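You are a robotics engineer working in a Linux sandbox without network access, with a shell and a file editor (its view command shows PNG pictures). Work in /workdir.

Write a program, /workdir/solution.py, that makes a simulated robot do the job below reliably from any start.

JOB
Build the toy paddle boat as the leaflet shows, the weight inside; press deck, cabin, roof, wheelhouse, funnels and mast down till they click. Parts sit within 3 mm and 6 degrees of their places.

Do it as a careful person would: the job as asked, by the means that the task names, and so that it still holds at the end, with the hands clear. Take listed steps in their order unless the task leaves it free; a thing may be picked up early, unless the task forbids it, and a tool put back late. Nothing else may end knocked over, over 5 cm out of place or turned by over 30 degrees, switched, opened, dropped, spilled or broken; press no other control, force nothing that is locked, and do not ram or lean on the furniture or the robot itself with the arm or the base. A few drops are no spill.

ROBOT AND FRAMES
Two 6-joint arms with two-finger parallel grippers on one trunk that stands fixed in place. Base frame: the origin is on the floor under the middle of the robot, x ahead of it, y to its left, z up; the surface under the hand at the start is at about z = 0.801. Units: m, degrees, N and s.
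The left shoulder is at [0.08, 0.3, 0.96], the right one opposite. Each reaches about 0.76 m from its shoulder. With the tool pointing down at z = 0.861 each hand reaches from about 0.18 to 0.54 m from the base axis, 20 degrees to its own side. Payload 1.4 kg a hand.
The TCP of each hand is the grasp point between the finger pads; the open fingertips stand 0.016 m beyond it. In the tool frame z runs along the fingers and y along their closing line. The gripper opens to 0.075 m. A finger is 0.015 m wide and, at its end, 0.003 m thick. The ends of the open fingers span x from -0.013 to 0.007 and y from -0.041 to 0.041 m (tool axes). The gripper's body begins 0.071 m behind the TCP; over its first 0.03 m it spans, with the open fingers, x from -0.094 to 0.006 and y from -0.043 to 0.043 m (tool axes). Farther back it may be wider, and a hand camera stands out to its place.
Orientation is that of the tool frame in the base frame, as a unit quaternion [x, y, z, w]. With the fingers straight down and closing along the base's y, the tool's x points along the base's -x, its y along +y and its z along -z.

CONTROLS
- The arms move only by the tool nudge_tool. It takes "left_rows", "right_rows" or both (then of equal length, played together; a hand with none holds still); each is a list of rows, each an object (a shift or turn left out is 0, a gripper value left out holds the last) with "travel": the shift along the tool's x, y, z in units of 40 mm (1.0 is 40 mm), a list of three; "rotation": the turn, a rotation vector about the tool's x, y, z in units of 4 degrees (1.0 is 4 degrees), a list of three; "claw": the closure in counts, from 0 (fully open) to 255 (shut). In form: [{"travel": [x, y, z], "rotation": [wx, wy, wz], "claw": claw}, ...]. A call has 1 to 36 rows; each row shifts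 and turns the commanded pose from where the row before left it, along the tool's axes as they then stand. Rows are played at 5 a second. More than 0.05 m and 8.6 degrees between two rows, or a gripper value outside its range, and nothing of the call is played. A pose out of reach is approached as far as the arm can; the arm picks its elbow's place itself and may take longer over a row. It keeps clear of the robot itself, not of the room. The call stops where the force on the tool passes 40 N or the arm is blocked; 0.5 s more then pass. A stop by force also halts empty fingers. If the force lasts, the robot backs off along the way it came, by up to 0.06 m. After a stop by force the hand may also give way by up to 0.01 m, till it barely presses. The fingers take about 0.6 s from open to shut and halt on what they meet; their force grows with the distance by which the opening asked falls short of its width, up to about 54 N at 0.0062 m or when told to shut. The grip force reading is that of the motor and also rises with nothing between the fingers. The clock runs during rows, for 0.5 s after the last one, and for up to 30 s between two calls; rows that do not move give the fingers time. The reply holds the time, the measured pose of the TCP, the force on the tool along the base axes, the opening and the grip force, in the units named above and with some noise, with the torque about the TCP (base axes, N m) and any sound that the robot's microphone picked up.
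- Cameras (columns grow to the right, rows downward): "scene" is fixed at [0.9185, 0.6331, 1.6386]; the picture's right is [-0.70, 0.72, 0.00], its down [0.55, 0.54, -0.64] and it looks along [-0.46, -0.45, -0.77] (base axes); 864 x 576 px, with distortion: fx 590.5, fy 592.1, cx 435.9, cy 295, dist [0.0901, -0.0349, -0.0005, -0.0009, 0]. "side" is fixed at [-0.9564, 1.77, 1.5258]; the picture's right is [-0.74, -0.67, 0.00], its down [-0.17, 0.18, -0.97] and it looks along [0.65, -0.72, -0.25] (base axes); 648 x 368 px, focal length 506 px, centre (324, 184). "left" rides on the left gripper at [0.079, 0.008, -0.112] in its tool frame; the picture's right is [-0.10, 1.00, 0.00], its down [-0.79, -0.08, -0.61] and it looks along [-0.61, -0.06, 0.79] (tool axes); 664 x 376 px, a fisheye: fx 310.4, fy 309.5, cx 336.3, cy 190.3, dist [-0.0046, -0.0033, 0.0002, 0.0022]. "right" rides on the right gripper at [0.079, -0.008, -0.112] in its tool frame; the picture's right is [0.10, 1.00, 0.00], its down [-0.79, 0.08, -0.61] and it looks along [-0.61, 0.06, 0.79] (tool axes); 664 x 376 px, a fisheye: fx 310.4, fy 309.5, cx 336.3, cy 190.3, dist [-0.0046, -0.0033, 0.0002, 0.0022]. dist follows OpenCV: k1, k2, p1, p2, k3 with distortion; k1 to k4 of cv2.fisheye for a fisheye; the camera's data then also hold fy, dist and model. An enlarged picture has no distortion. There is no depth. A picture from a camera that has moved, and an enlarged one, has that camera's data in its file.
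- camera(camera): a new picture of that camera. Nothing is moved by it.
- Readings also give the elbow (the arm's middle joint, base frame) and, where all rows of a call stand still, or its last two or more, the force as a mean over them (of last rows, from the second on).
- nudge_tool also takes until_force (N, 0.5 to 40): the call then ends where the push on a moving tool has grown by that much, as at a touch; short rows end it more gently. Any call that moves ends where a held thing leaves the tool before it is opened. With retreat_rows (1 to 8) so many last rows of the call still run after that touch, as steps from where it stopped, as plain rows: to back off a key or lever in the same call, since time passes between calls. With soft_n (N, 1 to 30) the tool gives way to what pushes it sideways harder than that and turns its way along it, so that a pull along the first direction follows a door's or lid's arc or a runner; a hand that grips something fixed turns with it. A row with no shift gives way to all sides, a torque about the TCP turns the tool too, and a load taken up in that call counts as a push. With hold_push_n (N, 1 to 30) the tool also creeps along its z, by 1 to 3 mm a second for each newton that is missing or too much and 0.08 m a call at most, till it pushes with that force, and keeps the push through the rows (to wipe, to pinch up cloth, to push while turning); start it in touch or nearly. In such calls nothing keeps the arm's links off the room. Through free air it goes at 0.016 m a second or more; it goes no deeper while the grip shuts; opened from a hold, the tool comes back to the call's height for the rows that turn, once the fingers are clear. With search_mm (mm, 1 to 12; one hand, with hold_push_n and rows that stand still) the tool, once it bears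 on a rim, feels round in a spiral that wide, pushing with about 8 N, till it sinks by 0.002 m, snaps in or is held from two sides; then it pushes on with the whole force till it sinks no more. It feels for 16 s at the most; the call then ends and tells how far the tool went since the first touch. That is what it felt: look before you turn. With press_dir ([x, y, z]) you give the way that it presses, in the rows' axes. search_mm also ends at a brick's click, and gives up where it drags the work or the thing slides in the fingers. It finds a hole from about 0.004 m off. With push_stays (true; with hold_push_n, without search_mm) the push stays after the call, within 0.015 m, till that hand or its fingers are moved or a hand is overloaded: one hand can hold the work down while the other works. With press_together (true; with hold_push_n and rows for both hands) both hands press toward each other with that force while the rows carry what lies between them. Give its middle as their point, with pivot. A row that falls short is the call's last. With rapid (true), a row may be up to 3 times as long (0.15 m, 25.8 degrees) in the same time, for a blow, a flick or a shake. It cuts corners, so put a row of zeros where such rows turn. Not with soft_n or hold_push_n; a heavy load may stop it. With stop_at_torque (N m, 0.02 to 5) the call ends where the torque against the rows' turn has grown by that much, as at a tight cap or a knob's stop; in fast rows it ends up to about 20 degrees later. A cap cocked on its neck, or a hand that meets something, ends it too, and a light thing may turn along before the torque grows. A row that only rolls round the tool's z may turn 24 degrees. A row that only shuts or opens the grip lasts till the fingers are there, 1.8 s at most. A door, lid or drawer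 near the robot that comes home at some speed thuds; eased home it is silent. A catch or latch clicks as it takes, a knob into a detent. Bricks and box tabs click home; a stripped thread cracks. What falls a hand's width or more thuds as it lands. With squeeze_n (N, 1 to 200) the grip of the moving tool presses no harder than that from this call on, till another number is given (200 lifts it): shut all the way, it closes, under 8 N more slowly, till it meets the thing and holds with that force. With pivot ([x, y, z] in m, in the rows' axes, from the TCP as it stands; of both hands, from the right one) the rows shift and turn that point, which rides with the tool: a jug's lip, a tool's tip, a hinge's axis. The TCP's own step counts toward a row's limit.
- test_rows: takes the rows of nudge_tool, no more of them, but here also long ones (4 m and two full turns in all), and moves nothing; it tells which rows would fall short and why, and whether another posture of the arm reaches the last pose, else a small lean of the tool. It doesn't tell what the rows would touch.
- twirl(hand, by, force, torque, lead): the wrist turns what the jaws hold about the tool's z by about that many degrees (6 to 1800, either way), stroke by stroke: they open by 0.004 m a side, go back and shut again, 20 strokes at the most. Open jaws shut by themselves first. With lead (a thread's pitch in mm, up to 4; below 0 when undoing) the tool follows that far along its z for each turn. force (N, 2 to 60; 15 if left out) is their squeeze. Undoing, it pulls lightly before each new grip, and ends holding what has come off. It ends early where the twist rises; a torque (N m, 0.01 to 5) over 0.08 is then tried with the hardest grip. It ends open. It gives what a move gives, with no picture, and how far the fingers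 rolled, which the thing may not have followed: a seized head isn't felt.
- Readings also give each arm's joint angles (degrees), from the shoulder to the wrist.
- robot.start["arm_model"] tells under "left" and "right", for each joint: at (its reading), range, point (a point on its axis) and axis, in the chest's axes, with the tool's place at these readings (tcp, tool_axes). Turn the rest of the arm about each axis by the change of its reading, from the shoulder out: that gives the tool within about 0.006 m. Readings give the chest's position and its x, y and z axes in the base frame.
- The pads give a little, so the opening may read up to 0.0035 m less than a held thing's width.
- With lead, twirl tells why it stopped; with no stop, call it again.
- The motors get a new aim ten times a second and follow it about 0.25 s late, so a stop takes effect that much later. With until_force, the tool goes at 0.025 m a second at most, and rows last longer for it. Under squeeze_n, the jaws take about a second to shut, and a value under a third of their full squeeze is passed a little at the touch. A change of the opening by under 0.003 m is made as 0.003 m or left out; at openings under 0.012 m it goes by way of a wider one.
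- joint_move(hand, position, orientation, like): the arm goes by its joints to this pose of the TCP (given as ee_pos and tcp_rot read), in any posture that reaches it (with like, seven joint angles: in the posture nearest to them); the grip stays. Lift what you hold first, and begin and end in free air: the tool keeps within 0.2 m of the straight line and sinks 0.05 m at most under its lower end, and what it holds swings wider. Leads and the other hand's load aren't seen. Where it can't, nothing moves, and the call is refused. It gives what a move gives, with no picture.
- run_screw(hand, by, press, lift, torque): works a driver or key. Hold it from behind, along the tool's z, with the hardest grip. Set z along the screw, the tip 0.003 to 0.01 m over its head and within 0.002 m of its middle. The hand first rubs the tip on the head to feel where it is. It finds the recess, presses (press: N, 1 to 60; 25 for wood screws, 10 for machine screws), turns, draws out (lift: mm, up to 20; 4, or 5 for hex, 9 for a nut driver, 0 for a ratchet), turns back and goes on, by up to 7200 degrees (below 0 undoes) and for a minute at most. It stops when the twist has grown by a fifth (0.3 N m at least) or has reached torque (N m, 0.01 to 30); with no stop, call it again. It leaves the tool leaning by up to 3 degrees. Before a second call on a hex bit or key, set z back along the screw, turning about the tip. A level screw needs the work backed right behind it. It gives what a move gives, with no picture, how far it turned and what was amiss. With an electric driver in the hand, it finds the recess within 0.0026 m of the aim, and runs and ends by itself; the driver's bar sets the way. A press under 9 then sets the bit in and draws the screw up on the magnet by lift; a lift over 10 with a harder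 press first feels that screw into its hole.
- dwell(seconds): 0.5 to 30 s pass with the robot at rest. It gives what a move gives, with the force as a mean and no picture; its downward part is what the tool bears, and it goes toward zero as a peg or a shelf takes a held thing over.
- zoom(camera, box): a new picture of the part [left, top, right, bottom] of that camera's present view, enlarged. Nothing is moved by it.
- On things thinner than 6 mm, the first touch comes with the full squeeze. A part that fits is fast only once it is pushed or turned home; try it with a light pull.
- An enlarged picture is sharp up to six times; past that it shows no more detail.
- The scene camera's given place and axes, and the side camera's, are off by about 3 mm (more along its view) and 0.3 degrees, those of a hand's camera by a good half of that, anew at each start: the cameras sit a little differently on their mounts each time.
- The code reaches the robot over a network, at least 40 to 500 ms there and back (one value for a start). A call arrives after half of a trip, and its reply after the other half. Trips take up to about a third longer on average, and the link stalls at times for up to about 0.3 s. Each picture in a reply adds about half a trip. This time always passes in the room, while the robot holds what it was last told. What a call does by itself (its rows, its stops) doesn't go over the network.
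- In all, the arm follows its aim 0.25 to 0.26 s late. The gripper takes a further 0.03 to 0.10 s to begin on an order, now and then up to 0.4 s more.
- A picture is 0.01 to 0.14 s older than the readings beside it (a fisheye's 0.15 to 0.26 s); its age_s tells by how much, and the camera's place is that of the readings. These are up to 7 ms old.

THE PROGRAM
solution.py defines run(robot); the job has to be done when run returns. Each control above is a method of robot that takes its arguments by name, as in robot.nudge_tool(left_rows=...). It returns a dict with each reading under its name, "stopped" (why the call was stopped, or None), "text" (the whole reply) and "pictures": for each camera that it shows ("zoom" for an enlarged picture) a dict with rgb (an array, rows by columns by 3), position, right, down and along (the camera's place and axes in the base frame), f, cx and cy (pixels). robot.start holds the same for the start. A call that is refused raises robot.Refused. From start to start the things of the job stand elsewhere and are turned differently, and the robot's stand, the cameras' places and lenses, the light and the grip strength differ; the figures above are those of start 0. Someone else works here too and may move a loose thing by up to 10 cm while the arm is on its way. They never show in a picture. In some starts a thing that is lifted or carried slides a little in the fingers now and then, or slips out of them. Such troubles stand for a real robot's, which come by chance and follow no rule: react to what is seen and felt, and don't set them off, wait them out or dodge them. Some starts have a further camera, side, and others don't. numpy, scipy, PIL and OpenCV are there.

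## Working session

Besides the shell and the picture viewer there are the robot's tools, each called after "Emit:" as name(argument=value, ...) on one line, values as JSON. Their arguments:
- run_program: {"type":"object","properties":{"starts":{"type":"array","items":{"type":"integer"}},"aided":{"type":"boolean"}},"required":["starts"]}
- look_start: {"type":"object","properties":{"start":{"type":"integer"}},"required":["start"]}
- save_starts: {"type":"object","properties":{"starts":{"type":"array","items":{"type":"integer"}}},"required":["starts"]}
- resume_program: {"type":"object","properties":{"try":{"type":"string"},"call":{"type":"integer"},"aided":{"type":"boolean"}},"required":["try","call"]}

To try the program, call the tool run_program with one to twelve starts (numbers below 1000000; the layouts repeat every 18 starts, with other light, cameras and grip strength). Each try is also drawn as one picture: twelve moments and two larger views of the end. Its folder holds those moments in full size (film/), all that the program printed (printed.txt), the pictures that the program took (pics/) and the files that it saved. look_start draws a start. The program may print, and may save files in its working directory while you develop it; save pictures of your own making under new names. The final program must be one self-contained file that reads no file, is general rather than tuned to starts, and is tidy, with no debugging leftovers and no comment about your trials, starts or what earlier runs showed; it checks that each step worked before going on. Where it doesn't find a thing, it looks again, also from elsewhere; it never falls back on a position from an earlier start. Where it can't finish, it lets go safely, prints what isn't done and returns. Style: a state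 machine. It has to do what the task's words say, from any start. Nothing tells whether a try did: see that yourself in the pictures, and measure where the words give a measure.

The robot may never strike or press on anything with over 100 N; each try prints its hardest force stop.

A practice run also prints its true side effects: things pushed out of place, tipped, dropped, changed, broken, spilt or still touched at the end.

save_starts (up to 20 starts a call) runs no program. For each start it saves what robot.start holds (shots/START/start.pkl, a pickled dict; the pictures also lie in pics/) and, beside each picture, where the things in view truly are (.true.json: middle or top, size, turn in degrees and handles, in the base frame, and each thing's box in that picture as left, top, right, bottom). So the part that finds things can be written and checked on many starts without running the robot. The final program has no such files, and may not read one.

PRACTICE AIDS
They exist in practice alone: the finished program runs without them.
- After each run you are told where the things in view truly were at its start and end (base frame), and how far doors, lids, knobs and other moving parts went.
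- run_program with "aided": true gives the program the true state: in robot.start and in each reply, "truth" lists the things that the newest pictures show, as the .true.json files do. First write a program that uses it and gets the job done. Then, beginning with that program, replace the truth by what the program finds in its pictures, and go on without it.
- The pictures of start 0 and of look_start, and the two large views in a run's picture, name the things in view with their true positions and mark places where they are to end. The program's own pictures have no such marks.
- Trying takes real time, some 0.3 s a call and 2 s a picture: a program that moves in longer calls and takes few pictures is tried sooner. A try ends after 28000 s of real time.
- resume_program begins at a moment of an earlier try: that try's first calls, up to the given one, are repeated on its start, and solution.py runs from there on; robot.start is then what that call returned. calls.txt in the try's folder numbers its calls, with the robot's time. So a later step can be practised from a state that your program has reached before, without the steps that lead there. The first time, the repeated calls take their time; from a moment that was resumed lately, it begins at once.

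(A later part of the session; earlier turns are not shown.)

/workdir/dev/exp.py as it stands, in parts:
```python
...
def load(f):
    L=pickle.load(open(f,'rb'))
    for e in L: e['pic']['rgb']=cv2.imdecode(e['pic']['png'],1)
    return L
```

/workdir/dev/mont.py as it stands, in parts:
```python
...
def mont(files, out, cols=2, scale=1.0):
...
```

```bash
cd /workdir && cat src/a_geometry.py src/b_kinematics.py src/c_mesh.py
```

```text
import itertools
import math
from dataclasses import dataclass, field

import cv2
import numpy as np
from scipy.spatial import ConvexHull, Delaunay
from scipy.spatial.transform import Rotation

cv2.setNumThreads(1)

# ----------------------------------------------------------------------------
# Poses: 4 x 4 matrices, lengths in metres
# ----------------------------------------------------------------------------

MM = 0.001
DEG = math.pi / 180
X, Y, Z = np.eye(3)


def unit(v):
    v = np.asarray(v, float)
    return v / np.maximum(np.linalg.norm(v, axis=-1, keepdims=True), 1e-12)


def length(v):
    return float(np.linalg.norm(v))


def turn(vector):
    return cv2.Rodrigues(np.asarray(vector, float).reshape(3, 1))[0]


def turn_vector(rotation):
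    return Rotation.from_matrix(rotation).as_rotvec()


def turn_between(a, b):
    """The smallest rotation that takes direction a to direction b."""
    axis = np.cross(a, b)
    if length(axis) < 1e-9:
        axis = 1e-9 * unit(np.cross(a, X if abs(a[0]) < 0.9 else Y))
    return turn(unit(axis) * math.atan2(length(axis), np.dot(a, b)))


def angle_between(a, b):
    return math.atan2(length(np.cross(a, b)), np.dot(a, b))


def wrap(angle):
    return (angle + math.pi) % (2 * math.pi) - math.pi


def pose(rotation=None, position=(0, 0, 0)):
    result = np.eye(4)
    if rotation is not None:
        result[:3, :3] = rotation
    result[:3, 3] = position
    return result


def inverse(t):
    return pose(t[:3, :3].T, -t[:3, :3].T @ t[:3, 3])


def shifted(t, offset):
    result = np.array(t)
    result[..., :3, 3] += offset
    return result


def apply(t, points):
    return np.asarray(points) @ t[:3, :3].T + t[:3, 3]


def nudged(t, step):
    """The pose shifted by step[:3] and turned about its own origin by step[3:]."""
    return pose(turn(step[3:]) @ t[:3, :3], t[:3, 3] + step[:3])


def difference(a, b):
    """The step for which nudged(b, step) is a."""
    return np.r_[a[:3, 3] - b[:3, 3], turn_vector(a[:3, :3] @ b[:3, :3].T)]


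def heading(t):
    return math.atan2(t[1, 0], t[0, 0])


def skew(v):
    return np.array([[0, -v[2], v[1]], [v[2], 0, -v[0]], [-v[1], v[0], 0.0]])
from a_geometry import *  # build: drop


# ----------------------------------------------------------------------------
# Arm kinematics. Joints: yaw, shoulder, elbow, wrist pitch, wrist yaw, roll
# ----------------------------------------------------------------------------

SIDE = {"left": 1, "right": -1}
SHOULDER_OUT, UPPER_ARM, WRIST_LINK = 0.02, 0.264, 0.0739
FOREARM, FOREARM_BEND = math.hypot(0.245, 0.06), math.atan2(0.06, 0.245)
WRIST_TO_TCP = np.array([0.044, 0.0, 0.1664])
FINGERS_DOWN = np.diag([-1.0, 1.0, -1.0])
JOINT_LOW = np.radians([-120, -88, 2, -88, -88, -118])
JOINT_HIGH = np.radians([120, 118, 175, 88, 88, 118])


def arm_base(hand):
    return np.array([0.06, 0.3 * SIDE[hand], 0.96])


def axis_turns(axis, angles):
    """Rotation matrices about one of the base axes (0, 1 or 2)."""
    i, j = (axis + 1) % 3, (axis + 2) % 3
    result = np.zeros(np.shape(angles) + (3, 3))
    result[..., axis, axis] = 1
    result[..., i, i] = result[..., j, j] = np.cos(angles)
    result[..., j, i] = np.sin(angles)
    result[..., i, j] = -result[..., j, i]
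    return result


def forward(hand, q):
    """Tool poses, and each joint's point and axis, for joint angles of shape (..., 6)."""
    q = np.asarray(q, float)
    yaw = axis_turns(2, q[..., 0])
    out, across = yaw[..., 0], yaw[..., 1]

    def link(angle):
        return out * np.sin(angle)[..., None] + Z * np.cos(angle)[..., None]

    pitch = q[..., 1:4].sum(-1)
    shoulder = arm_base(hand) + SHOULDER_OUT * out
    elbow = shoulder + UPPER_ARM * link(q[..., 1])
    wrist = elbow + FOREARM * link(q[..., 1] + q[..., 2] - FOREARM_BEND)
    centre = wrist + WRIST_LINK * link(pitch)
    pitched = yaw @ axis_turns(1, pitch - math.pi)
    rotation = pitched @ axis_turns(0, q[..., 4]) @ axis_turns(2, q[..., 5]) @ FINGERS_DOWN
    tool = np.zeros(q.shape[:-1] + (4, 4))
    tool[..., :3, :3] = rotation
    tool[..., :3, 3] = centre + rotation @ WRIST_TO_TCP
    tool[..., 3, 3] = 1
    points = [shoulder - SHOULDER_OUT * out, shoulder, elbow, wrist, centre, centre]
    axes = [yaw[..., 2], across, across, across, pitched[..., 0], -rotation[..., 2]]
    return tool, np.stack(points, -2), np.stack(axes, -2)


def solve_joints(hand, tool):
    """Joint angles for tool poses, and their room to the nearest limit (below 0: out of reach)."""
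    rotation = tool[..., :3, :3]
    centre = tool[..., :3, 3] - rotation @ WRIST_TO_TCP - arm_base(hand)
    yaw = np.arctan2(centre[..., 1], centre[..., 0])
    m = axis_turns(2, -yaw) @ rotation @ FINGERS_DOWN
    lean = np.arctan2(m[..., 0, 2], m[..., 2, 2])
    wrist_yaw = -np.arcsin(np.clip(m[..., 1, 2], -1, 1))
    roll = np.arctan2(m[..., 1, 0], m[..., 1, 1])
    out = np.hypot(centre[..., 0], centre[..., 1]) - SHOULDER_OUT + WRIST_LINK * np.sin(lean)
    up = centre[..., 2] + WRIST_LINK * np.cos(lean)
    cosine = (out**2 + up**2 - UPPER_ARM**2 - FOREARM**2) / (2 * UPPER_ARM * FOREARM)
    bend = np.arccos(np.clip(cosine, -1, 1))
    shoulder = np.arctan2(out, up) - np.arctan2(FOREARM * np.sin(bend), UPPER_ARM + FOREARM * np.cos(bend))
    elbow = bend + FOREARM_BEND
    q = np.stack([yaw, shoulder, elbow, lean + math.pi - shoulder - elbow, wrist_yaw, roll], -1)
    room = np.minimum(q - JOINT_LOW, JOINT_HIGH - q).min(-1)
    return q, np.minimum(room, np.minimum(bend - 15 * DEG, 150 * DEG - bend) - np.maximum(cosine - 1, 0))


def jacobian(hand, q):
    """The tool's shift and turn (base axes) for a small turn of each joint."""
    tool, points, axes = forward(hand, q)
    return np.vstack([np.cross(axes, tool[:3, 3] - points).T, axes.T])
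from b_kinematics import *  # build: drop


# ----------------------------------------------------------------------------
# Meshes. A solid is a list of (triangle, paint), in millimetres
# ----------------------------------------------------------------------------

RED, ORANGE, YELLOW, GREEN, BLUE, WHITE, NAVY, STEEL, MAT, BLACK, OTHER = range(11)


def circle(radius, at=(0, 0), sides=20):
    angles = (np.arange(sides) + 0.5) * 2 * math.pi / sides
    return np.c_[np.cos(angles), np.sin(angles)] * radius + at


def rectangle(half_x, half_y, corner=0, at=(0, 0)):
    signs = np.array([(1, 1), (-1, 1), (-1, -1), (1, -1)])
    if not corner:
        return signs * (half_x, half_y) + at
    angles = (np.arange(4)[:, None] + np.linspace(0, 1, 5)) * math.pi / 2
    arcs = corner * np.stack([np.cos(angles), np.sin(angles)], -1)
    return (arcs + (signs * (half_x - corner, half_y - corner))[:, None]).reshape(-1, 2) + at


def level(outline, z):
    return np.c_[outline, np.full(len(outline), z)]


def walls(rings, paint):
    """The faces between rings that run anticlockwise; paint is one for all, or one a band."""
    paints = paint if isinstance(paint, list) else [paint] * len(rings)
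    faces = []
    for low, high, band in zip(rings, rings[1:], paints):
        for i in range(len(low)):
            faces += [((low[i - 1], low[i], high[i]), band), ((low[i - 1], high[i], high[i - 1]), band)]
    return faces


def lid(ring, paint, holes=()):
    """A flat convex face that runs anticlockwise seen from outside; a level one may have holes."""
    if not holes:
        return [((ring[0], ring[i], ring[i + 1]), paint) for i in range(1, len(ring) - 1)]
    points = np.vstack([ring, *holes])
    owner = np.concatenate([np.full(len(r), k) for k, r in enumerate([ring, *holes])])
    way = 1 if np.cross(ring[1] - ring[0], ring[2] - ring[1])[2] > 0 else -1
    triangles = [t for t in Delaunay(points[:, :2]).simplices if not 0 < owner[t].min() == owner[t].max()]
    return [(points[t[::way]], paint) for t in triangles]


def loft(rings, paint):
    bottom, top = (paint[0], paint[-1]) if isinstance(paint, list) else (paint, paint)
    return walls(rings, paint) + lid(rings[0][::-1], bottom) + lid(rings[-1], top)


def prism(outline, low, high, paint):
    return loft([level(outline, low), level(outline, high)], paint)


def rounds(profile, at=(0, 0), sides=20):
    return [level(circle(radius, at, sides), z) for radius, z in profile]


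def moved(solid, about=(0, 0, 0), by=(0, 0, 0)):
    """The solid turned by a rotation vector in degrees, then shifted."""
    t = pose(turn(np.radians(about)), by)
    return [(apply(t, triangle), paint) for triangle, paint in solid]


def sideways(outline, low, high, paint):
    """A prism with its outline in the x-z plane, from y = low to y = high."""
    return moved(prism(np.array(outline, float), -high, -low, paint), (90, 0, 0))


class Shape:
    """A painted mesh with points along its edges and over its faces."""

    def __init__(self, *solids, spacing=1.5):
        vertices, triangles, paints, self.pieces = [], [], [], []
        for solid in solids:
            numbers, first = {}, len(vertices)
            for triangle, paint in solid:
                keys = [tuple(corner) for corner in np.round(triangle, 4).tolist()]
                if len(set(keys)) < 3:
                    continue
                for key, corner in zip(keys, triangle):
                    if key not in numbers:
                        numbers[key] = len(vertices)
                        vertices.append(corner)
                triangles.append([numbers[key] for key in keys])
                paints.append(paint)
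            self.pieces.append(np.array(vertices[first:]) * MM)
        self.vertices = np.array(vertices, float) * MM
        self.triangles, self.paints = np.array(triangles), np.array(paints)
        a, b, c = self.vertices[self.triangles.T]
        crossed = np.cross(b - a, c - a)
        self.normals, self.areas = unit(crossed), np.linalg.norm(crossed, axis=1) / 2
        self.centre = (self.vertices.min(0) + self.vertices.max(0)) / 2
        self.radius = np.linalg.norm(self.vertices - self.centre, axis=1).max()
        self.corners = self.vertices[ConvexHull(self.vertices).vertices]
        self._sample_edges(spacing * MM)

    def _sample_edges(self, spacing):
        beside = {}
        for face, (i, j, k) in enumerate(self.triangles.tolist()):
            for edge in ((i, j), (j, k), (k, i)):
                beside.setdefault((min(edge), max(edge)), []).append(face)
        ends = np.array(list(beside))
        faces = np.array([(f[0], f[-1]) for f in beside.values()])
        flatness = (self.normals[faces[:, 0]] * self.normals[faces[:, 1]]).sum(1)
        sharp = (flatness < 0.85) | (faces[:, 0] == faces[:, 1]) | (np.ptp(self.paints[faces], axis=1) > 0)
        runs = self.vertices[ends[:, 1]] - self.vertices[ends[:, 0]]
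        lengths = np.linalg.norm(runs, axis=1)
        counts = np.ceil(lengths / spacing).astype(int) * (sharp | (flatness < 0.9999))
        edge = np.repeat(np.arange(len(ends)), counts)
        along = np.concatenate([(np.arange(n) + 0.5) / n for n in counts if n])
        self.edge_points = self.vertices[ends[edge, 0]] + runs[edge] * along[:, None]
        self.edge_runs = runs[edge] / counts[edge, None]
        self.edge_faces, self.edge_sharp = faces[edge], sharp[edge]
        self.edge_ends, self.edge_along = ends[edge], along  # build: drop

    def scatter(self, count):
        """Points spread evenly over the faces, and the face of each."""
        k = np.arange(count) + 0.5
        face = np.searchsorted(np.cumsum(self.areas), k / count * self.areas.sum())
        u, v = np.sqrt(k * 0.7548777 % 1), k * 0.5698403 % 1
        shares = np.c_[1 - u, u * (1 - v), u * v]
        return (self.vertices[self.triangles[face]] * shares[..., None]).sum(1), face

    def cast(self, origin, rays):
        """For each ray from the origin: how many of its lengths away it meets the mesh, and on which face."""
        depth, face = np.full(len(rays), np.inf), np.zeros(len(rays), int)
        towards = self.centre - origin
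        near = np.arange(len(rays))
        if length(towards) > self.radius:
            near = np.flatnonzero(unit(rays) @ towards > math.sqrt(towards @ towards - self.radius**2))
        if not len(near):
            return depth, face
        corners = self.vertices[self.triangles] - origin
        volume = (corners[:, 0] * self.normals).sum(1) * 2 * self.areas
        front = np.flatnonzero(volume < -1e-14)
        corners = corners[front]
        dual = np.cross(corners[:, [1, 2, 0]], corners[:, [2, 0, 1]]) / volume[front, None, None]
        aimed = np.ascontiguousarray(rays[near].T, np.float32)
        sides = dual.astype(np.float32)
        hit, ray = np.nonzero((sides[:, 0] @ aimed >= 0) & (sides[:, 1] @ aimed >= 0) & (sides[:, 2] @ aimed >= 0))
        ray = near[ray]
        reach = 1 / np.maximum((dual.sum(1)[hit] * rays[ray]).sum(1), 1e-9)
        far_first = np.argsort(-reach)
        depth[ray[far_first]], face[ray[far_first]] = reach[far_first], front[hit[far_first]]
        return depth, face
```

```bash
cd /workdir && cat src/d_shapes.py src/e_view.py src/f_colour.py src/g_fit.py
```

```text
from c_mesh import *  # build: drop


# ----------------------------------------------------------------------------
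# The kit. A part stands on z = 0 with x towards the bow, as it does on the boat
# ----------------------------------------------------------------------------

HALF_OUTLINE = np.array([(97.9, 2.8), (94.4, 8.2), (82.6, 20.4), (65.3, 31.8), (45.3, 38.9),
                         (20.4, 42), (-30.1, 42), (-74.2, 41.0), (-80.1, 36.0)])
BOAT_OUTLINE = np.vstack([HALF_OUTLINE, HALF_OUTLINE[::-1] * (1, -1)])
HULL_TOP, POCKET_FLOOR, FORK_FLOOR, DECK_TOP, CABIN_TOP = 37.2, 21.3, 35.9, 4.5, 34
ROOF_UNDER, ROOF_TOP, MAST_SHOULDER = 9.6, 14.5, 61.8
STERN_PEG, BOW_PEG, FORK_X = -61.1, 63.8, -110.1
FUNNEL_X, FUNNEL_Y, WHEELHOUSE_X = -24.2, 15.0, 20.6
BOARD_HALF, BOARD_THICKNESS = np.array([118, 430]), 8


def peg(at, radius, low, high, chamfer, paint):
    return loft(rounds([(radius, low), (radius, high - chamfer), (radius - chamfer, high)], at, 16), paint)


def hull_shape():
    pocket = rectangle(20.5, 10.6)
    sections = [(0, 86.0, 70.1, -0.0), (6, 92.3, 83.8, 0.3), (14, 96.7, 93.1, 0.1), (24, 99.2, 98.2, -0.0)]
    rings = [level(BOAT_OUTLINE * (long, wide) / 100 + (aft, 0), z) for z, long, wide, aft in sections]
    rings.append(level(BOAT_OUTLINE, HULL_TOP))
    body = (walls(rings, RED) + walls([level(pocket, HULL_TOP), level(pocket, POCKET_FLOOR)], RED)
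            + lid(rings[0][::-1], RED) + lid(level(pocket, POCKET_FLOOR), RED)
            + lid(rings[-1], RED, [level(pocket, HULL_TOP)]))
    solids = [body, peg((STERN_PEG, 0), 4.5, HULL_TOP, 56.1, 1.4, RED), peg((BOW_PEG, 0), 3.9, HULL_TOP, 56.0, 1.4, RED)]
    prong = np.array([(3.5, FORK_FLOOR), (3.6, 44.7), (1.6, 48.0)])
    prong = np.vstack([prong, prong[::-1] * (-1, 1)])
    for y in np.array([-1, 1]) * 30.5:
        solids.append(prism(rectangle(21.9, 3.4, at=(-100, y)), 25.3, FORK_FLOOR, RED))
        for x in FORK_X + np.array([-1, 1]) * 7.3:
            solids.append(sideways(prong + (x, 0), *(y + np.array([-1, 1]) * 3.3), RED))
    return Shape(*solids, spacing=2)


def weight_shape():
    inner, outer, chamfer = rectangle(19.0, 9.0), rectangle(20, 10), 1.5
    return Shape(loft([level(inner, 0), level(outer, chamfer), level(outer, 22 - chamfer), level(inner, 22)], STEEL))


def deck_shape():
    holes = [circle(5.3, (STERN_PEG, 0), 16), circle(4.8, (BOW_PEG, 0), 16)]
    plate = walls([level(BOAT_OUTLINE, 0), level(BOAT_OUTLINE, DECK_TOP)], YELLOW)
    for hole in holes:
        plate += walls([level(hole, DECK_TOP), level(hole, 0)], YELLOW)
    plate += lid(level(BOAT_OUTLINE, DECK_TOP), YELLOW, [level(hole, DECK_TOP) for hole in holes])
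    plate += lid(level(BOAT_OUTLINE, 0)[::-1], YELLOW, [level(hole, 0) for hole in holes])
    boss = rectangle(29.7, 17.9)
    return Shape(plate, loft([level(boss, DECK_TOP), level(boss, 16.5), level(rectangle(28.8, 16.9), 19)], YELLOW),
                 spacing=2)


def ring_shape():
    upper = [(15.3, 7.0), (12.2, 10), (7.8, 10), (5.2, 7.5)]
    profile = [(radius, 10 - z) for radius, z in upper[::-1]] + upper
    faces = walls(rounds(profile + profile[:1], sides=20), WHITE)
    stripe = [(i // 2 % 20 + 1) % 5 < 2 and 1 <= i // 40 <= 5 for i in range(len(faces))]
    return Shape([(triangle, RED if red else WHITE) for (triangle, _), red in zip(faces, stripe)])


def wheel_shape():
    inside, outside = 20.1, 23.0
    half = [loft(rounds([(21.8, z) for z in (inside, outside)], sides=32), GREEN),
            peg((0, 0), 3.0, outside, 36.9, 0.4, GREEN)]
    solids = [moved(solid, (90 * way, 0, 0), (0, 0, 22)) for way in (-1, 1) for solid in half]
    return Shape(*solids, sideways(circle(19, (0, 22), 16), -inside, inside, GREEN))


def cabin_shape():
    outer, inner = rectangle(36, 24, 4.8), np.repeat(rectangle(30.8, 18.8), 5, axis=0)
    rings = [level(inner, 0), level(outer, 0), level(outer, 7.0), level(outer, CABIN_TOP),
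             level(inner, CABIN_TOP), level(inner, 0)]
    solids = [walls(rings, [WHITE, BLUE, WHITE, WHITE, WHITE])]
    for x, about in itertools.product(np.array([-1, 0, 1]) * 21.0, (0, 180)):
        for radius, out, paint in ((6.3, 2410, YELLOW), (4.6, 2420, NAVY)):
            porthole = lid(level(circle(radius, (x, 22.9), 12), out / 100), paint)
            solids.append(moved(moved(porthole, (90, 0, 0)), (0, 0, about)))
    return Shape(*solids, spacing=2)


def roof_shape():
    boss, cap = [rectangle(half, half, at=(WHEELHOUSE_X, 0)) for half in (8.9, 8.0)]
    return Shape(prism(rectangle(41, 28, 6.4), ROOF_UNDER, ROOF_TOP, BLUE),
                 prism(rectangle(30, 18), 0, ROOF_UNDER, BLUE),
                 loft([level(boss, ROOF_TOP), level(boss, 25.4), level(cap, 27.3)], BLUE),
                 *[peg((FUNNEL_X, y), 4.0, ROOF_TOP, 29.5, 1.2, BLUE) for y in (-FUNNEL_Y, FUNNEL_Y)])


def wheelhouse_shape():
    sill, eaves = 14.5, 26.8

    def square(half, corner, z):
        return level(rectangle(half, half, corner), z)

    solids = [loft([square(14.7, 1.7, z) for z in (0, sill)], WHITE),
              loft([square(14.7, 1.1, z) for z in (sill, eaves)], WHITE),
              loft([square(15.6, 1, eaves), square(16.3, 2, 27.4), square(16.5, 2, 29.5), square(16.2, 1, 30)], RED)]
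    window = moved(lid(level(rectangle(10.1, 4.6, at=(0, 19.4)), 15), NAVY), (90, 0, 0))
    return Shape(*solids, *[moved(window, (0, 0, about)) for about in (0, 90, 180, 270)])


def funnel_shape():
    radius, band, cap = 9.1, 36.0, 9.9
    profile = [(4.5, 15), (4.4, 2), (5.7, 0), (radius, 0), (radius, band), (9.2, band), (cap, 43.0), (9.0, 44)]
    return Shape(loft(rounds(profile), [ORANGE] * 4 + [NAVY] * 3))


def mast_shape():
    foot, shaft, pin = 9.6, 6.1, 3.1
    profile = [(foot, 0), (foot, 16.7), (7.6, 18.7), (shaft, 18.7), (shaft, 61.2), (5.6, MAST_SHOULDER),
               (pin, MAST_SHOULDER), (pin, 79.6), (2.0, 81)]
    return Shape(loft(rounds(profile, sides=16), WHITE))


def flag_shape():
    outer, mouth, bore = 6.9, 4.7, 3.5
    profile = [(mouth, 0), (outer, 0), (outer, 17), (mouth, 17), (bore, 15.9), (bore, 1), (mouth, 0)]
    pennant = sideways([(6, 1.3), (26.8, 8.7), (6, 16.0)], *(np.array([-1, 1]) * 1.0), GREEN)
    return Shape(walls(rounds(profile, sides=16), GREEN), pennant, spacing=1)


def board_shape():
    outline = rectangle(*BOARD_HALF, 11.2)
    rings = [level(outline, -BOARD_THICKNESS), level(outline, 0)]
    return Shape(walls(rings, OTHER) + lid(rings[1], MAT), spacing=5)
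from d_shapes import *  # build: drop


# ----------------------------------------------------------------------------
# Frames, bodies and camera views
# ----------------------------------------------------------------------------

def spread(shift, tilt):
    """Standard deviations of a pose, from millimetres and degrees (one number, or one an axis)."""
    return np.r_[np.ones(3) * shift * MM, np.ones(3) * tilt * DEG]


class Frame:
    """A pose in a parent frame (or the base frame), how sure it is, and the shape that rides on it."""

    def __init__(self, local, parent=None, sigma=None, shape=None):
        self.local, self.parent, self.sigma, self.shape = local, parent, sigma, shape

    @property
    def pose(self):
        return self.local if self.parent is None else self.parent.pose @ self.local

    @property
    def centre(self):
        return apply(self.pose, self.shape.centre)

    def lineage(self):
        return [self] + (self.parent.lineage() if self.parent else [])

    def attach(self, parent):
        self.local = self.pose if parent is None else inverse(parent.pose) @ self.pose
        self.parent = parent


def camera_pose(picture):
    axes = np.array([picture["right"], picture["down"], picture["along"]], float).T
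    return pose(Rotation.from_matrix(axes).as_matrix(), picture["position"])


class View:
    """An undistorted picture, the frame of its camera and the pieces of the robot as they then stood."""

    def __init__(self, picture, frame, palette, blockers=()):
        self.rgb = np.ascontiguousarray(picture["rgb"])
        self.size = np.array(self.rgb.shape[1::-1])
        self.focal, self.middle = picture["f"], np.array([picture["cx"], picture["cy"]]) - 0.5
        self.frame, self.palette, self.blockers = frame, palette, list(blockers)

    def project(self, points):
        """Pixels and depths of points in the base frame."""
        local = apply(inverse(self.frame.pose), points)
        depth = np.maximum(local[..., 2], 1e-3)
        return local[..., :2] * (self.focal / depth)[..., None] + self.middle, depth

    def rays(self, pixels):
        """Directions in the base frame, each of depth one."""
        flat = (np.asarray(pixels) - self.middle) / self.focal
        return np.concatenate([flat, np.ones_like(flat[..., :1])], -1) @ self.frame.pose[:3, :3].T

    def holds(self, pixels, margin=0):
        return ((pixels >= margin) & (pixels <= self.size - 1 - margin)).all(-1)

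    def cast(self, pixels, bodies):
        """Depth and paint of what should show at each pixel."""
        rays, origin = self.rays(pixels), self.frame.pose[:3, 3]
        depth, paint = np.full(len(rays), np.inf), np.full(len(rays), OTHER)
        for body in list(bodies) + self.blockers:
            back = inverse(body.pose)
            reach, face = body.shape.cast(apply(back, origin), rays @ back[:3, :3].T)
            nearer = reach < depth
            depth[nearer], paint[nearer] = reach[nearer], body.shape.paints[face[nearer]]
        return depth, paint
from e_view import *  # build: drop
class Palette:
    def __init__(self):
        g=(np.stack(np.meshgrid(*[np.arange(64)]*3,indexing='ij'),-1)*4+2).astype(np.uint8).reshape(-1,1,3)
        h,s,v=cv2.cvtColor(g,cv2.COLOR_RGB2HSV).reshape(-1,3).T.astype(float); h*=2; s/=255
        T=np.ones((11,len(h)),np.float32)
        T[RED]=((h<16)|(h>340))&(s>.55); T[ORANGE]=(h>16)&(h<38)&(s>.65); T[YELLOW]=(h>36)&(h<65)&(s>.6)
        T[GREEN]=(h>75)&(h<150)&(s>.4); T[BLUE]=(h>195)&(h<240)&(s>.5)
        col=T[:5].max(0)
        T[WHITE]=(1-col)*(v>50)*((h<90)|(s<.1)); T[MAT]=(1-col)*((h>60)|(v<50)); T[NAVY]=(v<90)*(1-T[:4].max(0)); T[STEEL]=T[OTHER]=1-col; T[BLACK]=(1-col)*(v<110)
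        self.table=.1+.9*T
    def fits(self,c,paint):
        c=c.astype(np.int32)>>2
        return self.table[paint,(c[...,0]<<12)|(c[...,1]<<6)|c[...,2]]
from f_colour import *  # build: drop


# ----------------------------------------------------------------------------
# Fitting the edges of the models to pictures
# ----------------------------------------------------------------------------

class Outline:
    """The edges of one body that should show in one view, and where the picture has them."""

    def __init__(self, view, body, bodies, most):
        self.view, self.body = view, body
        shape, where = body.shape, body.pose
        eye = apply(inverse(where), view.frame.pose[:3, 3])
        facing = np.einsum("ijk,ik->ij", shape.normals[shape.edge_faces], eye - shape.edge_points) > 0
        index = np.flatnonzero((facing[:, 0] != facing[:, 1]) | (facing[:, 0] & shape.edge_sharp))
        self.index = index
        pixels, depth, across, run = self.place()
        keep = np.flatnonzero(view.holds(pixels, 4) & (depth > 0.03))
        covered = np.cumsum(run[keep])
        if len(keep):
            keep = keep[np.diff(covered // max(4, covered[-1] / most), prepend=0) > 0]
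        pixels, depth, across = pixels[keep], depth[keep], across[keep]
        reach, paint = view.cast(np.vstack([pixels, pixels - 0.4 * across, pixels + 0.4 * across]), bodies)
        shown = reach[:len(keep)] > depth - 0.5 * MM
        self.index = index[keep][shown]
        self.paints = paint.reshape(3, -1)[1:, shown]
        self.border = self.paints[0] != self.paints[1]

    def place(self):
        """Pixel, depth, unit normal and length in pixels of each piece of edge."""
        where, shape = self.body.pose, self.body.shape
        self.points = apply(where, shape.edge_points[self.index])
        pixels, depth = self.view.project(self.points)
        run = self.view.project(self.points + shape.edge_runs[self.index] @ where[:3, :3].T)[0] - pixels
        return pixels, depth, unit(run)[:, ::-1] * (1, -1), np.linalg.norm(run, axis=1)

    def match(self, reach):
        """Look across each piece of edge, up to reach metres, for the step in colour that suits it best."""
        view = self.view
        pixels, depth, across, _ = self.place()
        self.scale = view.focal / depth
        span = max(reach * np.median(self.scale), 2.0)
        stride = max(1.0, span / 20)
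        count = int(span / stride) + 4
        steps = np.arange(-count, count + 1) * stride
        line = pixels[:, None] + steps[:, None] * across[:, None]
        strip = np.concatenate([line + k * across[:, None, ::-1] * (1, -1) for k in (-2, -0.7, 0.7, 2)])
        colours = cv2.remap(view.rgb, strip.astype(np.float32), None, cv2.INTER_LINEAR, borderMode=cv2.BORDER_REPLICATE)
        colours = colours.reshape(4, len(pixels), -1, 3).mean(0, dtype=np.float32)
        slope = np.linalg.norm(colours[:, 2:] - colours[:, :-2], axis=2)
        before, here, after = slope[:, :-2], slope[:, 1:-1], slope[:, 2:]
        floor = 4 + 0.04 * colours[:, 2:-2].max(2)
        fits = view.palette.fits(colours[:, :-4], self.paints[0][:, None])
        fits = fits * view.palette.fits(colours[:, 4:], self.paints[1][:, None])
        merit = here**2 / (here**2 + floor**2) * fits * ((here >= before) & (here > after))
        nearness = 1 / (1 + (steps[2:-2] / span) ** 2)
        best = (np.arange(len(pixels)), np.argmax(merit * nearness**2 * here**0.3, 1))
        before, here, after = before[best], here[best], after[best]
        offset = steps[2:-2][best[1]] + stride * np.clip((after - before) / np.maximum(4 * here - 2 * (before + after), 1e-6), -1, 1)
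        self.found, self.across, self.merit, self.span = pixels + offset[:, None] * across, across, merit[best], span
        faint = 0.4 if reach < 2.5 * MM else 0.05
        self.trust = self.merit * np.where(self.border | (self.paints[0] == STEEL), 1, faint)

    def misses(self):
        return ((self.place()[0] - self.found) * self.across).sum(1)

    def equations(self, free, tolerance):
        """Misses in pixels, their weights and their derivatives by the steps of the free frames."""
        miss = self.misses()
        camera = self.view.frame.pose
        local = apply(inverse(camera), self.points)
        tilt = -(self.across * local[:, :2]).sum(1) / local[:, 2]
        pull = (np.c_[self.across, tilt] * self.scale[:, None]) @ camera[:3, :3].T
        derivative = np.zeros((len(miss), 6 * len(free)))
        carriers, holders = self.body.lineage(), self.view.frame.lineage()
        for k, frame in enumerate(free):
            sign = (frame in carriers) - (frame in holders)
            if sign:
                axes = np.eye(3) if frame.parent is None else frame.parent.pose[:3, :3]
                lever = np.cross(self.points - frame.pose[:3, 3], pull)
                derivative[:, 6 * k:6 * k + 6] = sign * np.c_[pull @ axes, lever @ axes]
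        noise = 0.3**2 + (0.08 * MM * self.scale) ** 2
        weight = self.trust / (1 + (miss / (tolerance * self.span)) ** 2) ** 2 / noise / (1 + len(miss) / 40)
        return miss, weight, derivative

    def agreement(self):
        """For each piece of edge, from 0 to 1, how well the picture shows it where it should be."""
        slack = np.maximum(0.9, 0.3 * MM * self.scale)
        return self.merit * np.exp(-0.5 * (self.misses() / slack) ** 2)


def outlines(views, targets, bodies, reach, most=300):
    found = [Outline(view, body, bodies, most) for view in views for body in targets]
    found = [outline for outline in found if len(outline.index) >= 4]
    for outline in found:
        outline.match(reach)
    return found


def fit(views, targets, free, bodies, reaches):
    """Move the free frames, held back by their sigma, till the targets' edges lie on the pictures' edges.

    Each of the reaches (mm) is one round of matching. Returns the outlines and the covariance of the frames.
    """
    priors = [frame.local for frame in free]
    stiffness = np.diag(np.concatenate([frame.sigma for frame in free]) ** -2.0)
    for reach in reaches:
        edges = outlines(views, targets, bodies, reach * MM, 300 if reach < 1.5 else 150)
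        for tolerance in (1.0, 0.5, 0.3):
            system = stiffness.copy()
            slope = stiffness @ np.concatenate([difference(f.local, prior) for f, prior in zip(free, priors)])
            for outline in edges:
                miss, weight, derivative = outline.equations(free, tolerance)
                system += derivative.T @ (derivative * weight[:, None])
                slope += derivative.T @ (miss * weight)
            for frame, step in zip(free, np.linalg.solve(system, -slope).reshape(-1, 6)):
                frame.local = nudged(frame.local, step)
    return edges, np.linalg.inv(system)
```

```bash
cd /workdir && cat dev/exp.py dev/draw.py dev/mont.py dev/t4.py solution.py
```

```text
"""helpers for early experiments"""
import sys; sys.path.insert(0,'/workdir/src')
from b_kinematics import *
import pickle,time
np.set_printoptions(precision=2,suppress=True,linewidth=170)
def rpose(r,h): return pose(Rotation.from_quat(r[h+'_tcp_rot']).as_matrix(),r[h+'_ee_pos'])
class Bot:
    def __init__(s,robot): s.r=robot; s.last=robot.start; s.log=[]; s.cams=robot.start['pictures']
    def T(s,h): return rpose(s.last,h)
    def rows(s,h,goal,joint=True,step=0.045):
        T=s.T(h)
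        qa,_=solve_joints(h,T); qb,room=solve_joints(h,goal)
        if room<0: print('UNREACH',h,goal[:3,3],np.degrees(qb))
        n=1
        while True:
            if joint: P=list(forward(h,qa+(qb-qa)*np.linspace(0,1,n+1)[:,None])[0])
            else: d=difference(goal,T); P=[nudged(T,d*u) for u in np.linspace(0,1,n+1)]
            rows=[]
            for a,b in zip(P,P[1:]):
                d=inverse(a)@b; rows.append({'travel':list(d[:3,3]/.04),'rotation':list(turn_vector(d[:3,:3])/DEG/4)})
            if max(length(r['travel']) for r in rows)<step/.04 and max(length(r['rotation']) for r in rows)<2.1: return rows
            n+=1
    def go(s,joint=True,step=0.045,kw={},**goals):
        R={h:s.rows(h,g,joint,step) for h,g in goals.items()}
        n=max(map(len,R.values()))
        for h in R: R[h]+=[{}]*(n-len(R[h]))
        for i in range(0,n,36):
            s.last=s.r.nudge_tool(**{h+'_rows':R[h][i:i+36] for h in R},**kw)
            if s.last['stopped']: print('STOP',s.last['stopped']); break
        return s.last
    def nudge(s,h,rows,**kw):
        s.last=s.r.nudge_tool(**{h+'_rows':rows},**kw); return s.last
    def wait(s,t=0.5): s.last=s.r.dwell(seconds=t)
    def zoom(s,cam,box,tag=''):
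        r=s.r.zoom(camera=cam,box=[int(round(b)) for b in box]); p=dict(r['pictures']['zoom'])
        p['png']=cv2.imencode('.png',p.pop('rgb'))[1]
        s.log.append(dict(cam=cam,tag=tag,pic=p,box=box,read={k:v for k,v in s.last.items() if k not in('pictures','truth','text','arm_model')},truth=r.get('truth')))
    def scene_px(s,P):
        c=s.cams['scene']; d=(np.array(P)-c['position'])@np.array([c['right'],c['down'],c['along']]).T
        u=d[...,:2]/d[...,2:]; r2=(u**2).sum(-1,keepdims=True)
        return u*(1+c['dist'][0]*r2+c['dist'][1]*r2**2)*c['f']+[c['cx'],c['cy']], d[...,2]
    def scene_at(s,P,rad,tag=''):
        u,z=s.scene_px(P); h=max(rad/z*s.cams['scene']['f'],48); w=h*1.5
        u=np.clip(u,[w,h],[864-w,576-h])
        s.zoom('scene',[u[0]-w,u[1]-h,u[0]+w,u[1]+h],tag)
    def save(s,name='log.pkl'): pickle.dump(s.log,open(name,'wb'))
def down(h,p,tilt=0,roll=0):
    d=np.array(p)-arm_base(h); yaw=math.atan2(d[1],d[0])
    return pose(turn(Z*yaw)@turn(-Y*tilt*DEG)@turn(Z*roll*DEG)@FINGERS_DOWN,p)
def load(f):
    L=pickle.load(open(f,'rb'))
    for e in L: e['pic']['rgb']=cv2.imdecode(e['pic']['png'],1)
    return L
import sys; sys.path.insert(0,'/workdir/src')
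from g_fit import *
def draw(view,edges,scale=2,crop=True,size=None):
    im=cv2.resize(view.rgb[:,:,::-1],None,fx=scale,fy=scale,interpolation=cv2.INTER_CUBIC).copy()
    P=[]
    for o in edges:
        if o.view is not view: continue
        px=o.place()[0]; P.append(px)
        for p,a in zip(px,o.agreement()):
            cv2.circle(im,tuple((((p+.5)*scale-.5)*16).astype(int)),18,(0,255,0) if a>.5 else (255,255,0) if a>.2 else (255,0,255),-1,cv2.LINE_AA,4)
    if crop and P:
        P=np.vstack(P)*scale; lo=np.maximum(P.min(0)-20,0).astype(int); hi=(P.max(0)+20).astype(int)
        im=im[lo[1]:hi[1],lo[0]:hi[0]]
    if size:
        k=min(size[0]/im.shape[1],size[1]/im.shape[0]); im=cv2.resize(im,None,fx=k,fy=k,interpolation=cv2.INTER_AREA if k<1 else cv2.INTER_CUBIC)
    return im
import sys, cv2, numpy as np
def mont(files, out, cols=2, scale=1.0):
    ims=[cv2.imread(f) if isinstance(f,str) else f for f in files]
    ims=[cv2.resize(i,None,fx=scale,fy=scale,interpolation=cv2.INTER_AREA if scale<1 else cv2.INTER_CUBIC) for i in ims]
    h=max(i.shape[0] for i in ims); w=max(i.shape[1] for i in ims)
    rows=(len(ims)+cols-1)//cols
    M=np.zeros((rows*h,cols*w,3),np.uint8)
    for k,i in enumerate(ims):
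        M[k//cols*h:k//cols*h+i.shape[0],k%cols*w:k%cols*w+i.shape[1]]=i
    cv2.imwrite(out,M)
if __name__=='__main__':
    mont(sys.argv[4:],sys.argv[1],int(sys.argv[2]),float(sys.argv[3]))
# fit each part in its own scene zoom, starting from the truth; store poses
import os; os.environ['OPENBLAS_NUM_THREADS']='1'
from t1 import *
from draw import *
import d_shapes
KEY={'boat hull':'hull','metal weight':'weight','paddle wheel':'wheel','green flag':'flag','life ring':'ring','boat deck':'deck','boat cabin':'cabin','cabin roof':'roof','boat wheelhouse':'wheelhouse','orange funnel':'funnel','boat mast':'mast','boat work board':'board'}
S={k:getattr(d_shapes,k+'_shape')() for k in KEY.values()}
STARTS=[0,1,2,3,4,5,6,7,8,9,10,11,12,16,17]
def q(edges,b):
    a=[o.agreement()[o.border] for o in edges if o.body is b]
    return np.concatenate(a).mean() if a and sum(map(len,a)) else 0
if __name__=='__main__':
  pal=Palette(); OUT={}
  for s in STARTS:
    t0=time.time()
    L=load(glob.glob(f'/workdir/runs/00[56]_start{s}/log.pkl')[0])
    cam=Frame(camera_pose(L[0]['pic']),sigma=spread(4,.3))
    B=[]
    TT=[t for t in L[0]['truth'] if t['name']!='boat work board']
    m=[t for t in TT if t['name']=='boat mast'][0]; c=np.array(m['centre'])+turn(Z*(m['yaw']+90)*DEG)@[.04,.37,0]; c[2]=m['foot_top_z'][0]
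    BOARD={0:(.525,.024),1:(.457,-.051),2:(.349,-.138),3:(.406,-.02),4:(.426,-.099),5:(.357,-.134),6:(.441,-.028),7:(.508,-.073),8:(.517,-.071),9:(.489,-.175),10:(.395,-.106),11:(.467,-.094),12:(.401,-.042),16:(.378,.032),17:(.457,-.136)}
    c[:2]=BOARD[s]; d=c-m['centre']
    TT.append(dict(name='boat work board',centre=c,yaw=(math.atan2(d[1],d[0])-math.atan2(.37,.04))/DEG-90,tilt=0))
    for t in TT:
        if t['name'] not in KEY: continue
        k=KEY[t['name']]; R=turn(Z*(t['yaw']+(90 if k=='board' else 0)+(9 if k=='ring' else 0))*DEG)
        b=Frame(pose(R,np.array(t['centre'])-(R@S[k].centre if k!='board' else 0)),shape=S[k],sigma=spread(2,1)); b.k=k; b.t=t; B.append(b)
    V=[View(e['pic'],cam,pal) for e in L if e['cam']=='scene'][1:]
    flat=[b for b in B if b.t['tilt']==0]
    fit(V[:4],flat,[cam],flat,(16,8,8,4,2,1))
    line=''
    for b,v in zip([b for b in B if b.k!='board']+[b for b in B if b.k=='board'],[[v] for v in V[4:]]+[V[:4]]):
        b.q=0; b.vi=[V.index(x)+1 for x in v]
        if b.k=='funnel' and b.t['tilt']==88:
            best=[]
            for yaw in range(0,360,30):
                R=turn(Z*yaw*DEG)@turn(Y*88*DEG); b.local=pose(R,np.array(b.t['centre'])-R@b.shape.centre); b.sigma=spread([10,10,.3],[1,1,30])
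                e,_=fit(v,[b],[b],flat+[b],(6,4,2,1,.5)); best.append((q(e,b),b.local))
            b.q,b.local=max(best,key=lambda x:x[0])
        elif b.t['tilt']==0 or b.k=='wheel':
            b.sigma=spread([2,2,.3],[.05,.05,2])
            e,_=fit(v,[b],[b],set(flat+[b]),(3,2,1,.5)); b.q=q(e,b)
        line+=' %s %.2f'%(b.k[:6],b.q)
    print(s,line,'%.1fs'%(time.time()-t0))
    OUT[s]=dict(cam=cam.local,parts=[dict(k=b.k,pose=b.local,q=b.q,vi=b.vi,t=b.t) for b in B])
  pickle.dump(OUT,open('/workdir/data/fits.pkl','wb'))
import sys; sys.path.insert(0,'/workdir/dev')
from exp import *
import os,platform
def run(robot):
    print(os.cpu_count(),platform.node(),os.environ.get('OPENBLAS_NUM_THREADS'),os.environ.get('OMP_NUM_THREADS'))
    sys.stdout=open('out.txt','w')
    b=Bot(robot); rng=np.random.default_rng(1)
    hull=[t for t in robot.start['truth'] if t['name']=='boat hull'][0]
    b.go(joint=False,**{h:shifted(b.T(h),Z*max(0,0.98-b.T(h)[2,3])) for h in SIDE})
    for i in range(22):
        g={}
        for h in SIDE:
            while True:
                T=down(h,[hull['centre'][0]+rng.uniform(-.12,.05),SIDE[h]*rng.uniform(.14,.4)-.05,rng.uniform(.94,1.0)],rng.uniform(-10,40),rng.uniform(-110,110))
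                T=nudged(T,np.r_[0,0,0,rng.normal(size=2)*12*DEG,0]); cam=apply(T,[.079,0,-.112]); al=T[:3,:3]@[-.61,0,.79]; hit=cam+al*(.81-cam[2])/al[2]
                if solve_joints(h,T)[1]>5*DEG and al[2]<-.55 and abs(hit[0]-hull['centre'][0])<.15 and -.5<hit[1]<.35 and (cam[1]+.05)*SIDE[h]>.1 and (apply(T,[-.05,0,-.2])[1]+.05)*SIDE[h]>.12: break
            g[h]=T
        b.go(**g); b.wait()
        for h in SIDE: b.zoom(h,[126,10,546,290],'cal')
        if i%7==0:
            for d in ([8,0,0],[-8,0,0],[0,8,0],[0,-8,0],[0,0,8],[0,0,-8]):
                b.go(joint=False,**{h:shifted(b.T(h),np.array(d)*MM) for h in SIDE}); b.wait()
                for h in SIDE: b.zoom(h,[126,10,546,290],'small')
    # look at the right gripper with the left camera
    b.go(left=down('left',[.3,.2,1.0]),right=down('right',[.3,-.2,1.0]))
    R=turn(-X*52*DEG)@turn(-Z*90*DEG)@FINGERS_DOWN
    b.go(left=pose(R,[.3,.1,1.0]))
    for yaw,claw in ((0,0),(45,0),(90,0),(90,128),(90,255),(140,255),(-45,255),(-45,0)):
        b.go(right=pose(turn(Z*yaw*DEG)@FINGERS_DOWN,[.3,-.15,.97])); b.nudge('right',[{'claw':claw}]); b.wait()
        b.zoom('left',[216,70,456,290],'grip'); b.scene_at(apply(b.T('right'),[-.02,0,-.06]),.12,'grip'); b.zoom('right',[216,100,456,300],'grip')
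    b.save(); sys.stdout.flush()
```

View /workdir/start0/pics/000_scene.png

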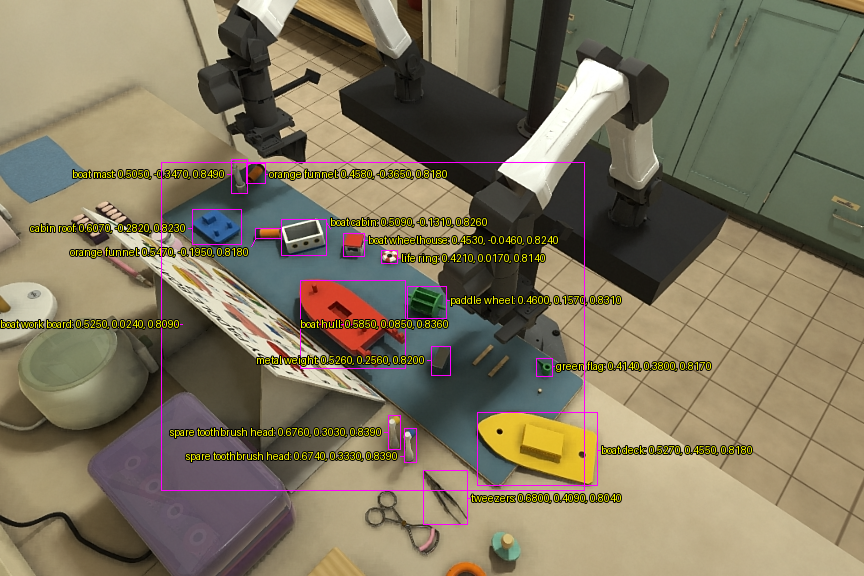

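```bash
cd /workdir && cat dev/t1.py dev/tune.py dev/t5.py; cat > dev/t6.py <<'EOF'
from t1 import *
from mont import mont
L=load('/workdir/runs/007_start3/log.pkl')
G=[e for e in L if e['tag']=='grip']
ims=[cv2.resize(e['pic']['rgb'][:,:,::-1],None,fx=.6,fy=.6,interpolation=cv2.INTER_AREA) for e in G]
mont([ims[i] for i in (0,3,6,12,15,18,2,14)],'/workdir/v/grip.png',4)
EOF
cd dev && python t6.py; cat ../runs/007_start3/out.txt | head
```

```text
from exp import *
from mont import mont
import glob
def pics(tag,starts):
    out=[]
    for s in starts:
        for e in load(glob.glob(f'/workdir/runs/00[56]_start{s}/log.pkl')[0]):
            if e['tag']==tag: out.append(e['pic']['rgb'][:,:,::-1])
    return out
if __name__=='__main__':
    ims=[]
    for tag in ['boat wheelhouse','orange funnel','green flag','life ring','metal weight']:
        ims+=[i[288-130:288+130,432-130:432+130] for i in pics(tag,[1,2,3,5,7,11,6])][:7]
    mont(ims,'/workdir/v/a.png',7,1)
"""Refine the decimal literals of a shape function against observations [(views, body, bodies)]."""
from draw import *
import re
def literals(src): return [m for m in re.finditer(r'(?<![\w.])\d+\.\d+',src)]
def subst(src,vals):
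    for m,v in reversed(list(zip(literals(src),vals))): src=src[:m.start()]+v+src[m.end():]
    return src
def make(src,fn):
    g={}; exec(src,g); return g[fn]()
def tune(path,fn,obs,reaches=(1.5,1,.6,.4),prior=.7,skip=lambda line:False,write=True):
    src=open(path).read(); M=literals(src); x0=np.array([float(m.group()) for m in M]); x=x0.copy()
    build=lambda x: make(subst(src,['(%r)'%float(v) for v in x]),fn)
    lines=[src[src.rfind('\n',0,m.start())+1:src.find('\n',m.start())] for m in M]
    a=src.index('def '+fn); b=src.find('\ndef ',a); b=len(src) if b<0 else b
    act=[i for i,m in enumerate(M) if (a<m.start()<b or m.start()<src.index('\ndef ')) and not skip(lines[i])]
    for reach in reaches:
        S=build(x); D=[];keep=[]
        for i in act:
            y=x.copy(); y[i]+=.01; V=build(y).vertices
            if V.shape==S.vertices.shape and np.abs(V-S.vertices).max()>0: D.append((V-S.vertices)/.01); keep.append(i)
        act=keep; D=np.array(D); n=len(act)
        H=np.eye(n)/prior**2; g=(x-x0)[act]/prior**2; Q=[]
        for views,body,bodies in obs:
            body.shape=S
            E,_=fit(views,[body],[body],bodies,(reach,))
            A=np.zeros((n+6,n+6)); A[n:,n:]=np.diag(body.sigma**-2.); c=np.zeros(n+6)
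            for o in E:
                m,w,J=o.equations([body],.5)
                e=S.edge_ends[o.index]; u=S.edge_along[o.index][:,None]
                d=(D[:,e[:,0]]*(1-u)+D[:,e[:,1]]*u)@body.local[:3,:3].T
                J=np.c_[np.einsum('pij,ij->ip',d,J[:,:3]),J]; A+=J.T@(J*w[:,None]); c+=J.T@(m*w); Q.append(o.agreement())
            K=A[:n,n:]@np.linalg.inv(A[n:,n:]); H+=A[:n,:n]-K@A[n:,:n]; g+=c[:n]-K@c[n:]
        x[act]-=np.linalg.solve(H,g)
    sd=np.sqrt(np.diag(np.linalg.inv(H)))
    print(fn,len(obs),'agree %.2f'%np.concatenate(Q).mean(),' '.join('%g>%.2f%s'%(x0[i],x[i],'?' if s>.15 else '') for i,s in zip(act,sd)))
    if write: open(path,'w').write(subst(src,['%.1f'%x[i] if i in act else m.group() for i,m in enumerate(M)]).replace('--0.','0.').replace('--1.','1.'))
    S=build(x)
    for _,body,_ in obs: body.shape=S
from t4 import *
from tune import tune
F=pickle.load(open('/workdir/data/fits.pkl','rb')); pal=Palette()
OBS={k:[] for k in S}
for s in F:
    L=load(glob.glob(f'/workdir/runs/00[56]_start{s}/log.pkl')[0]); cam=Frame(F[s]['cam'])
    B=[Frame(p['pose'],shape=S[p['k']],sigma=spread([2,2,.05],[.05,.05,2] if p['k']!='funnel' else .5)) for p in F[s]['parts']]
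    good=[b for b,p in zip(B,F[s]['parts']) if p['q']>.2]
    for b,p in zip(B,F[s]['parts']):
        if p['q']>(.25 if p['k']!='weight' else .2): OBS[p['k']].append(([View(L[i]['pic'],cam,pal) for i in p['vi']],b,good))
ims=[]
for k in sys.argv[1:] or ['deck']+[k for k in S if k!='deck']:
    tune('/workdir/src/d_shapes.py',k+'_shape',OBS[k],reaches=(2,1.5,1,1,.6,.6,.4),skip=lambda l:k=='hull' and ('HALF_OUT' in l or l.startswith('         '+' '*10)))
    for v,b,B in OBS[k][1:8:5]:
        ims.append(draw(v[0],outlines(v,[b],B,.5*MM,600),size=(440,340)))
mont(ims[:20],'/workdir/v/a.png',4)
```

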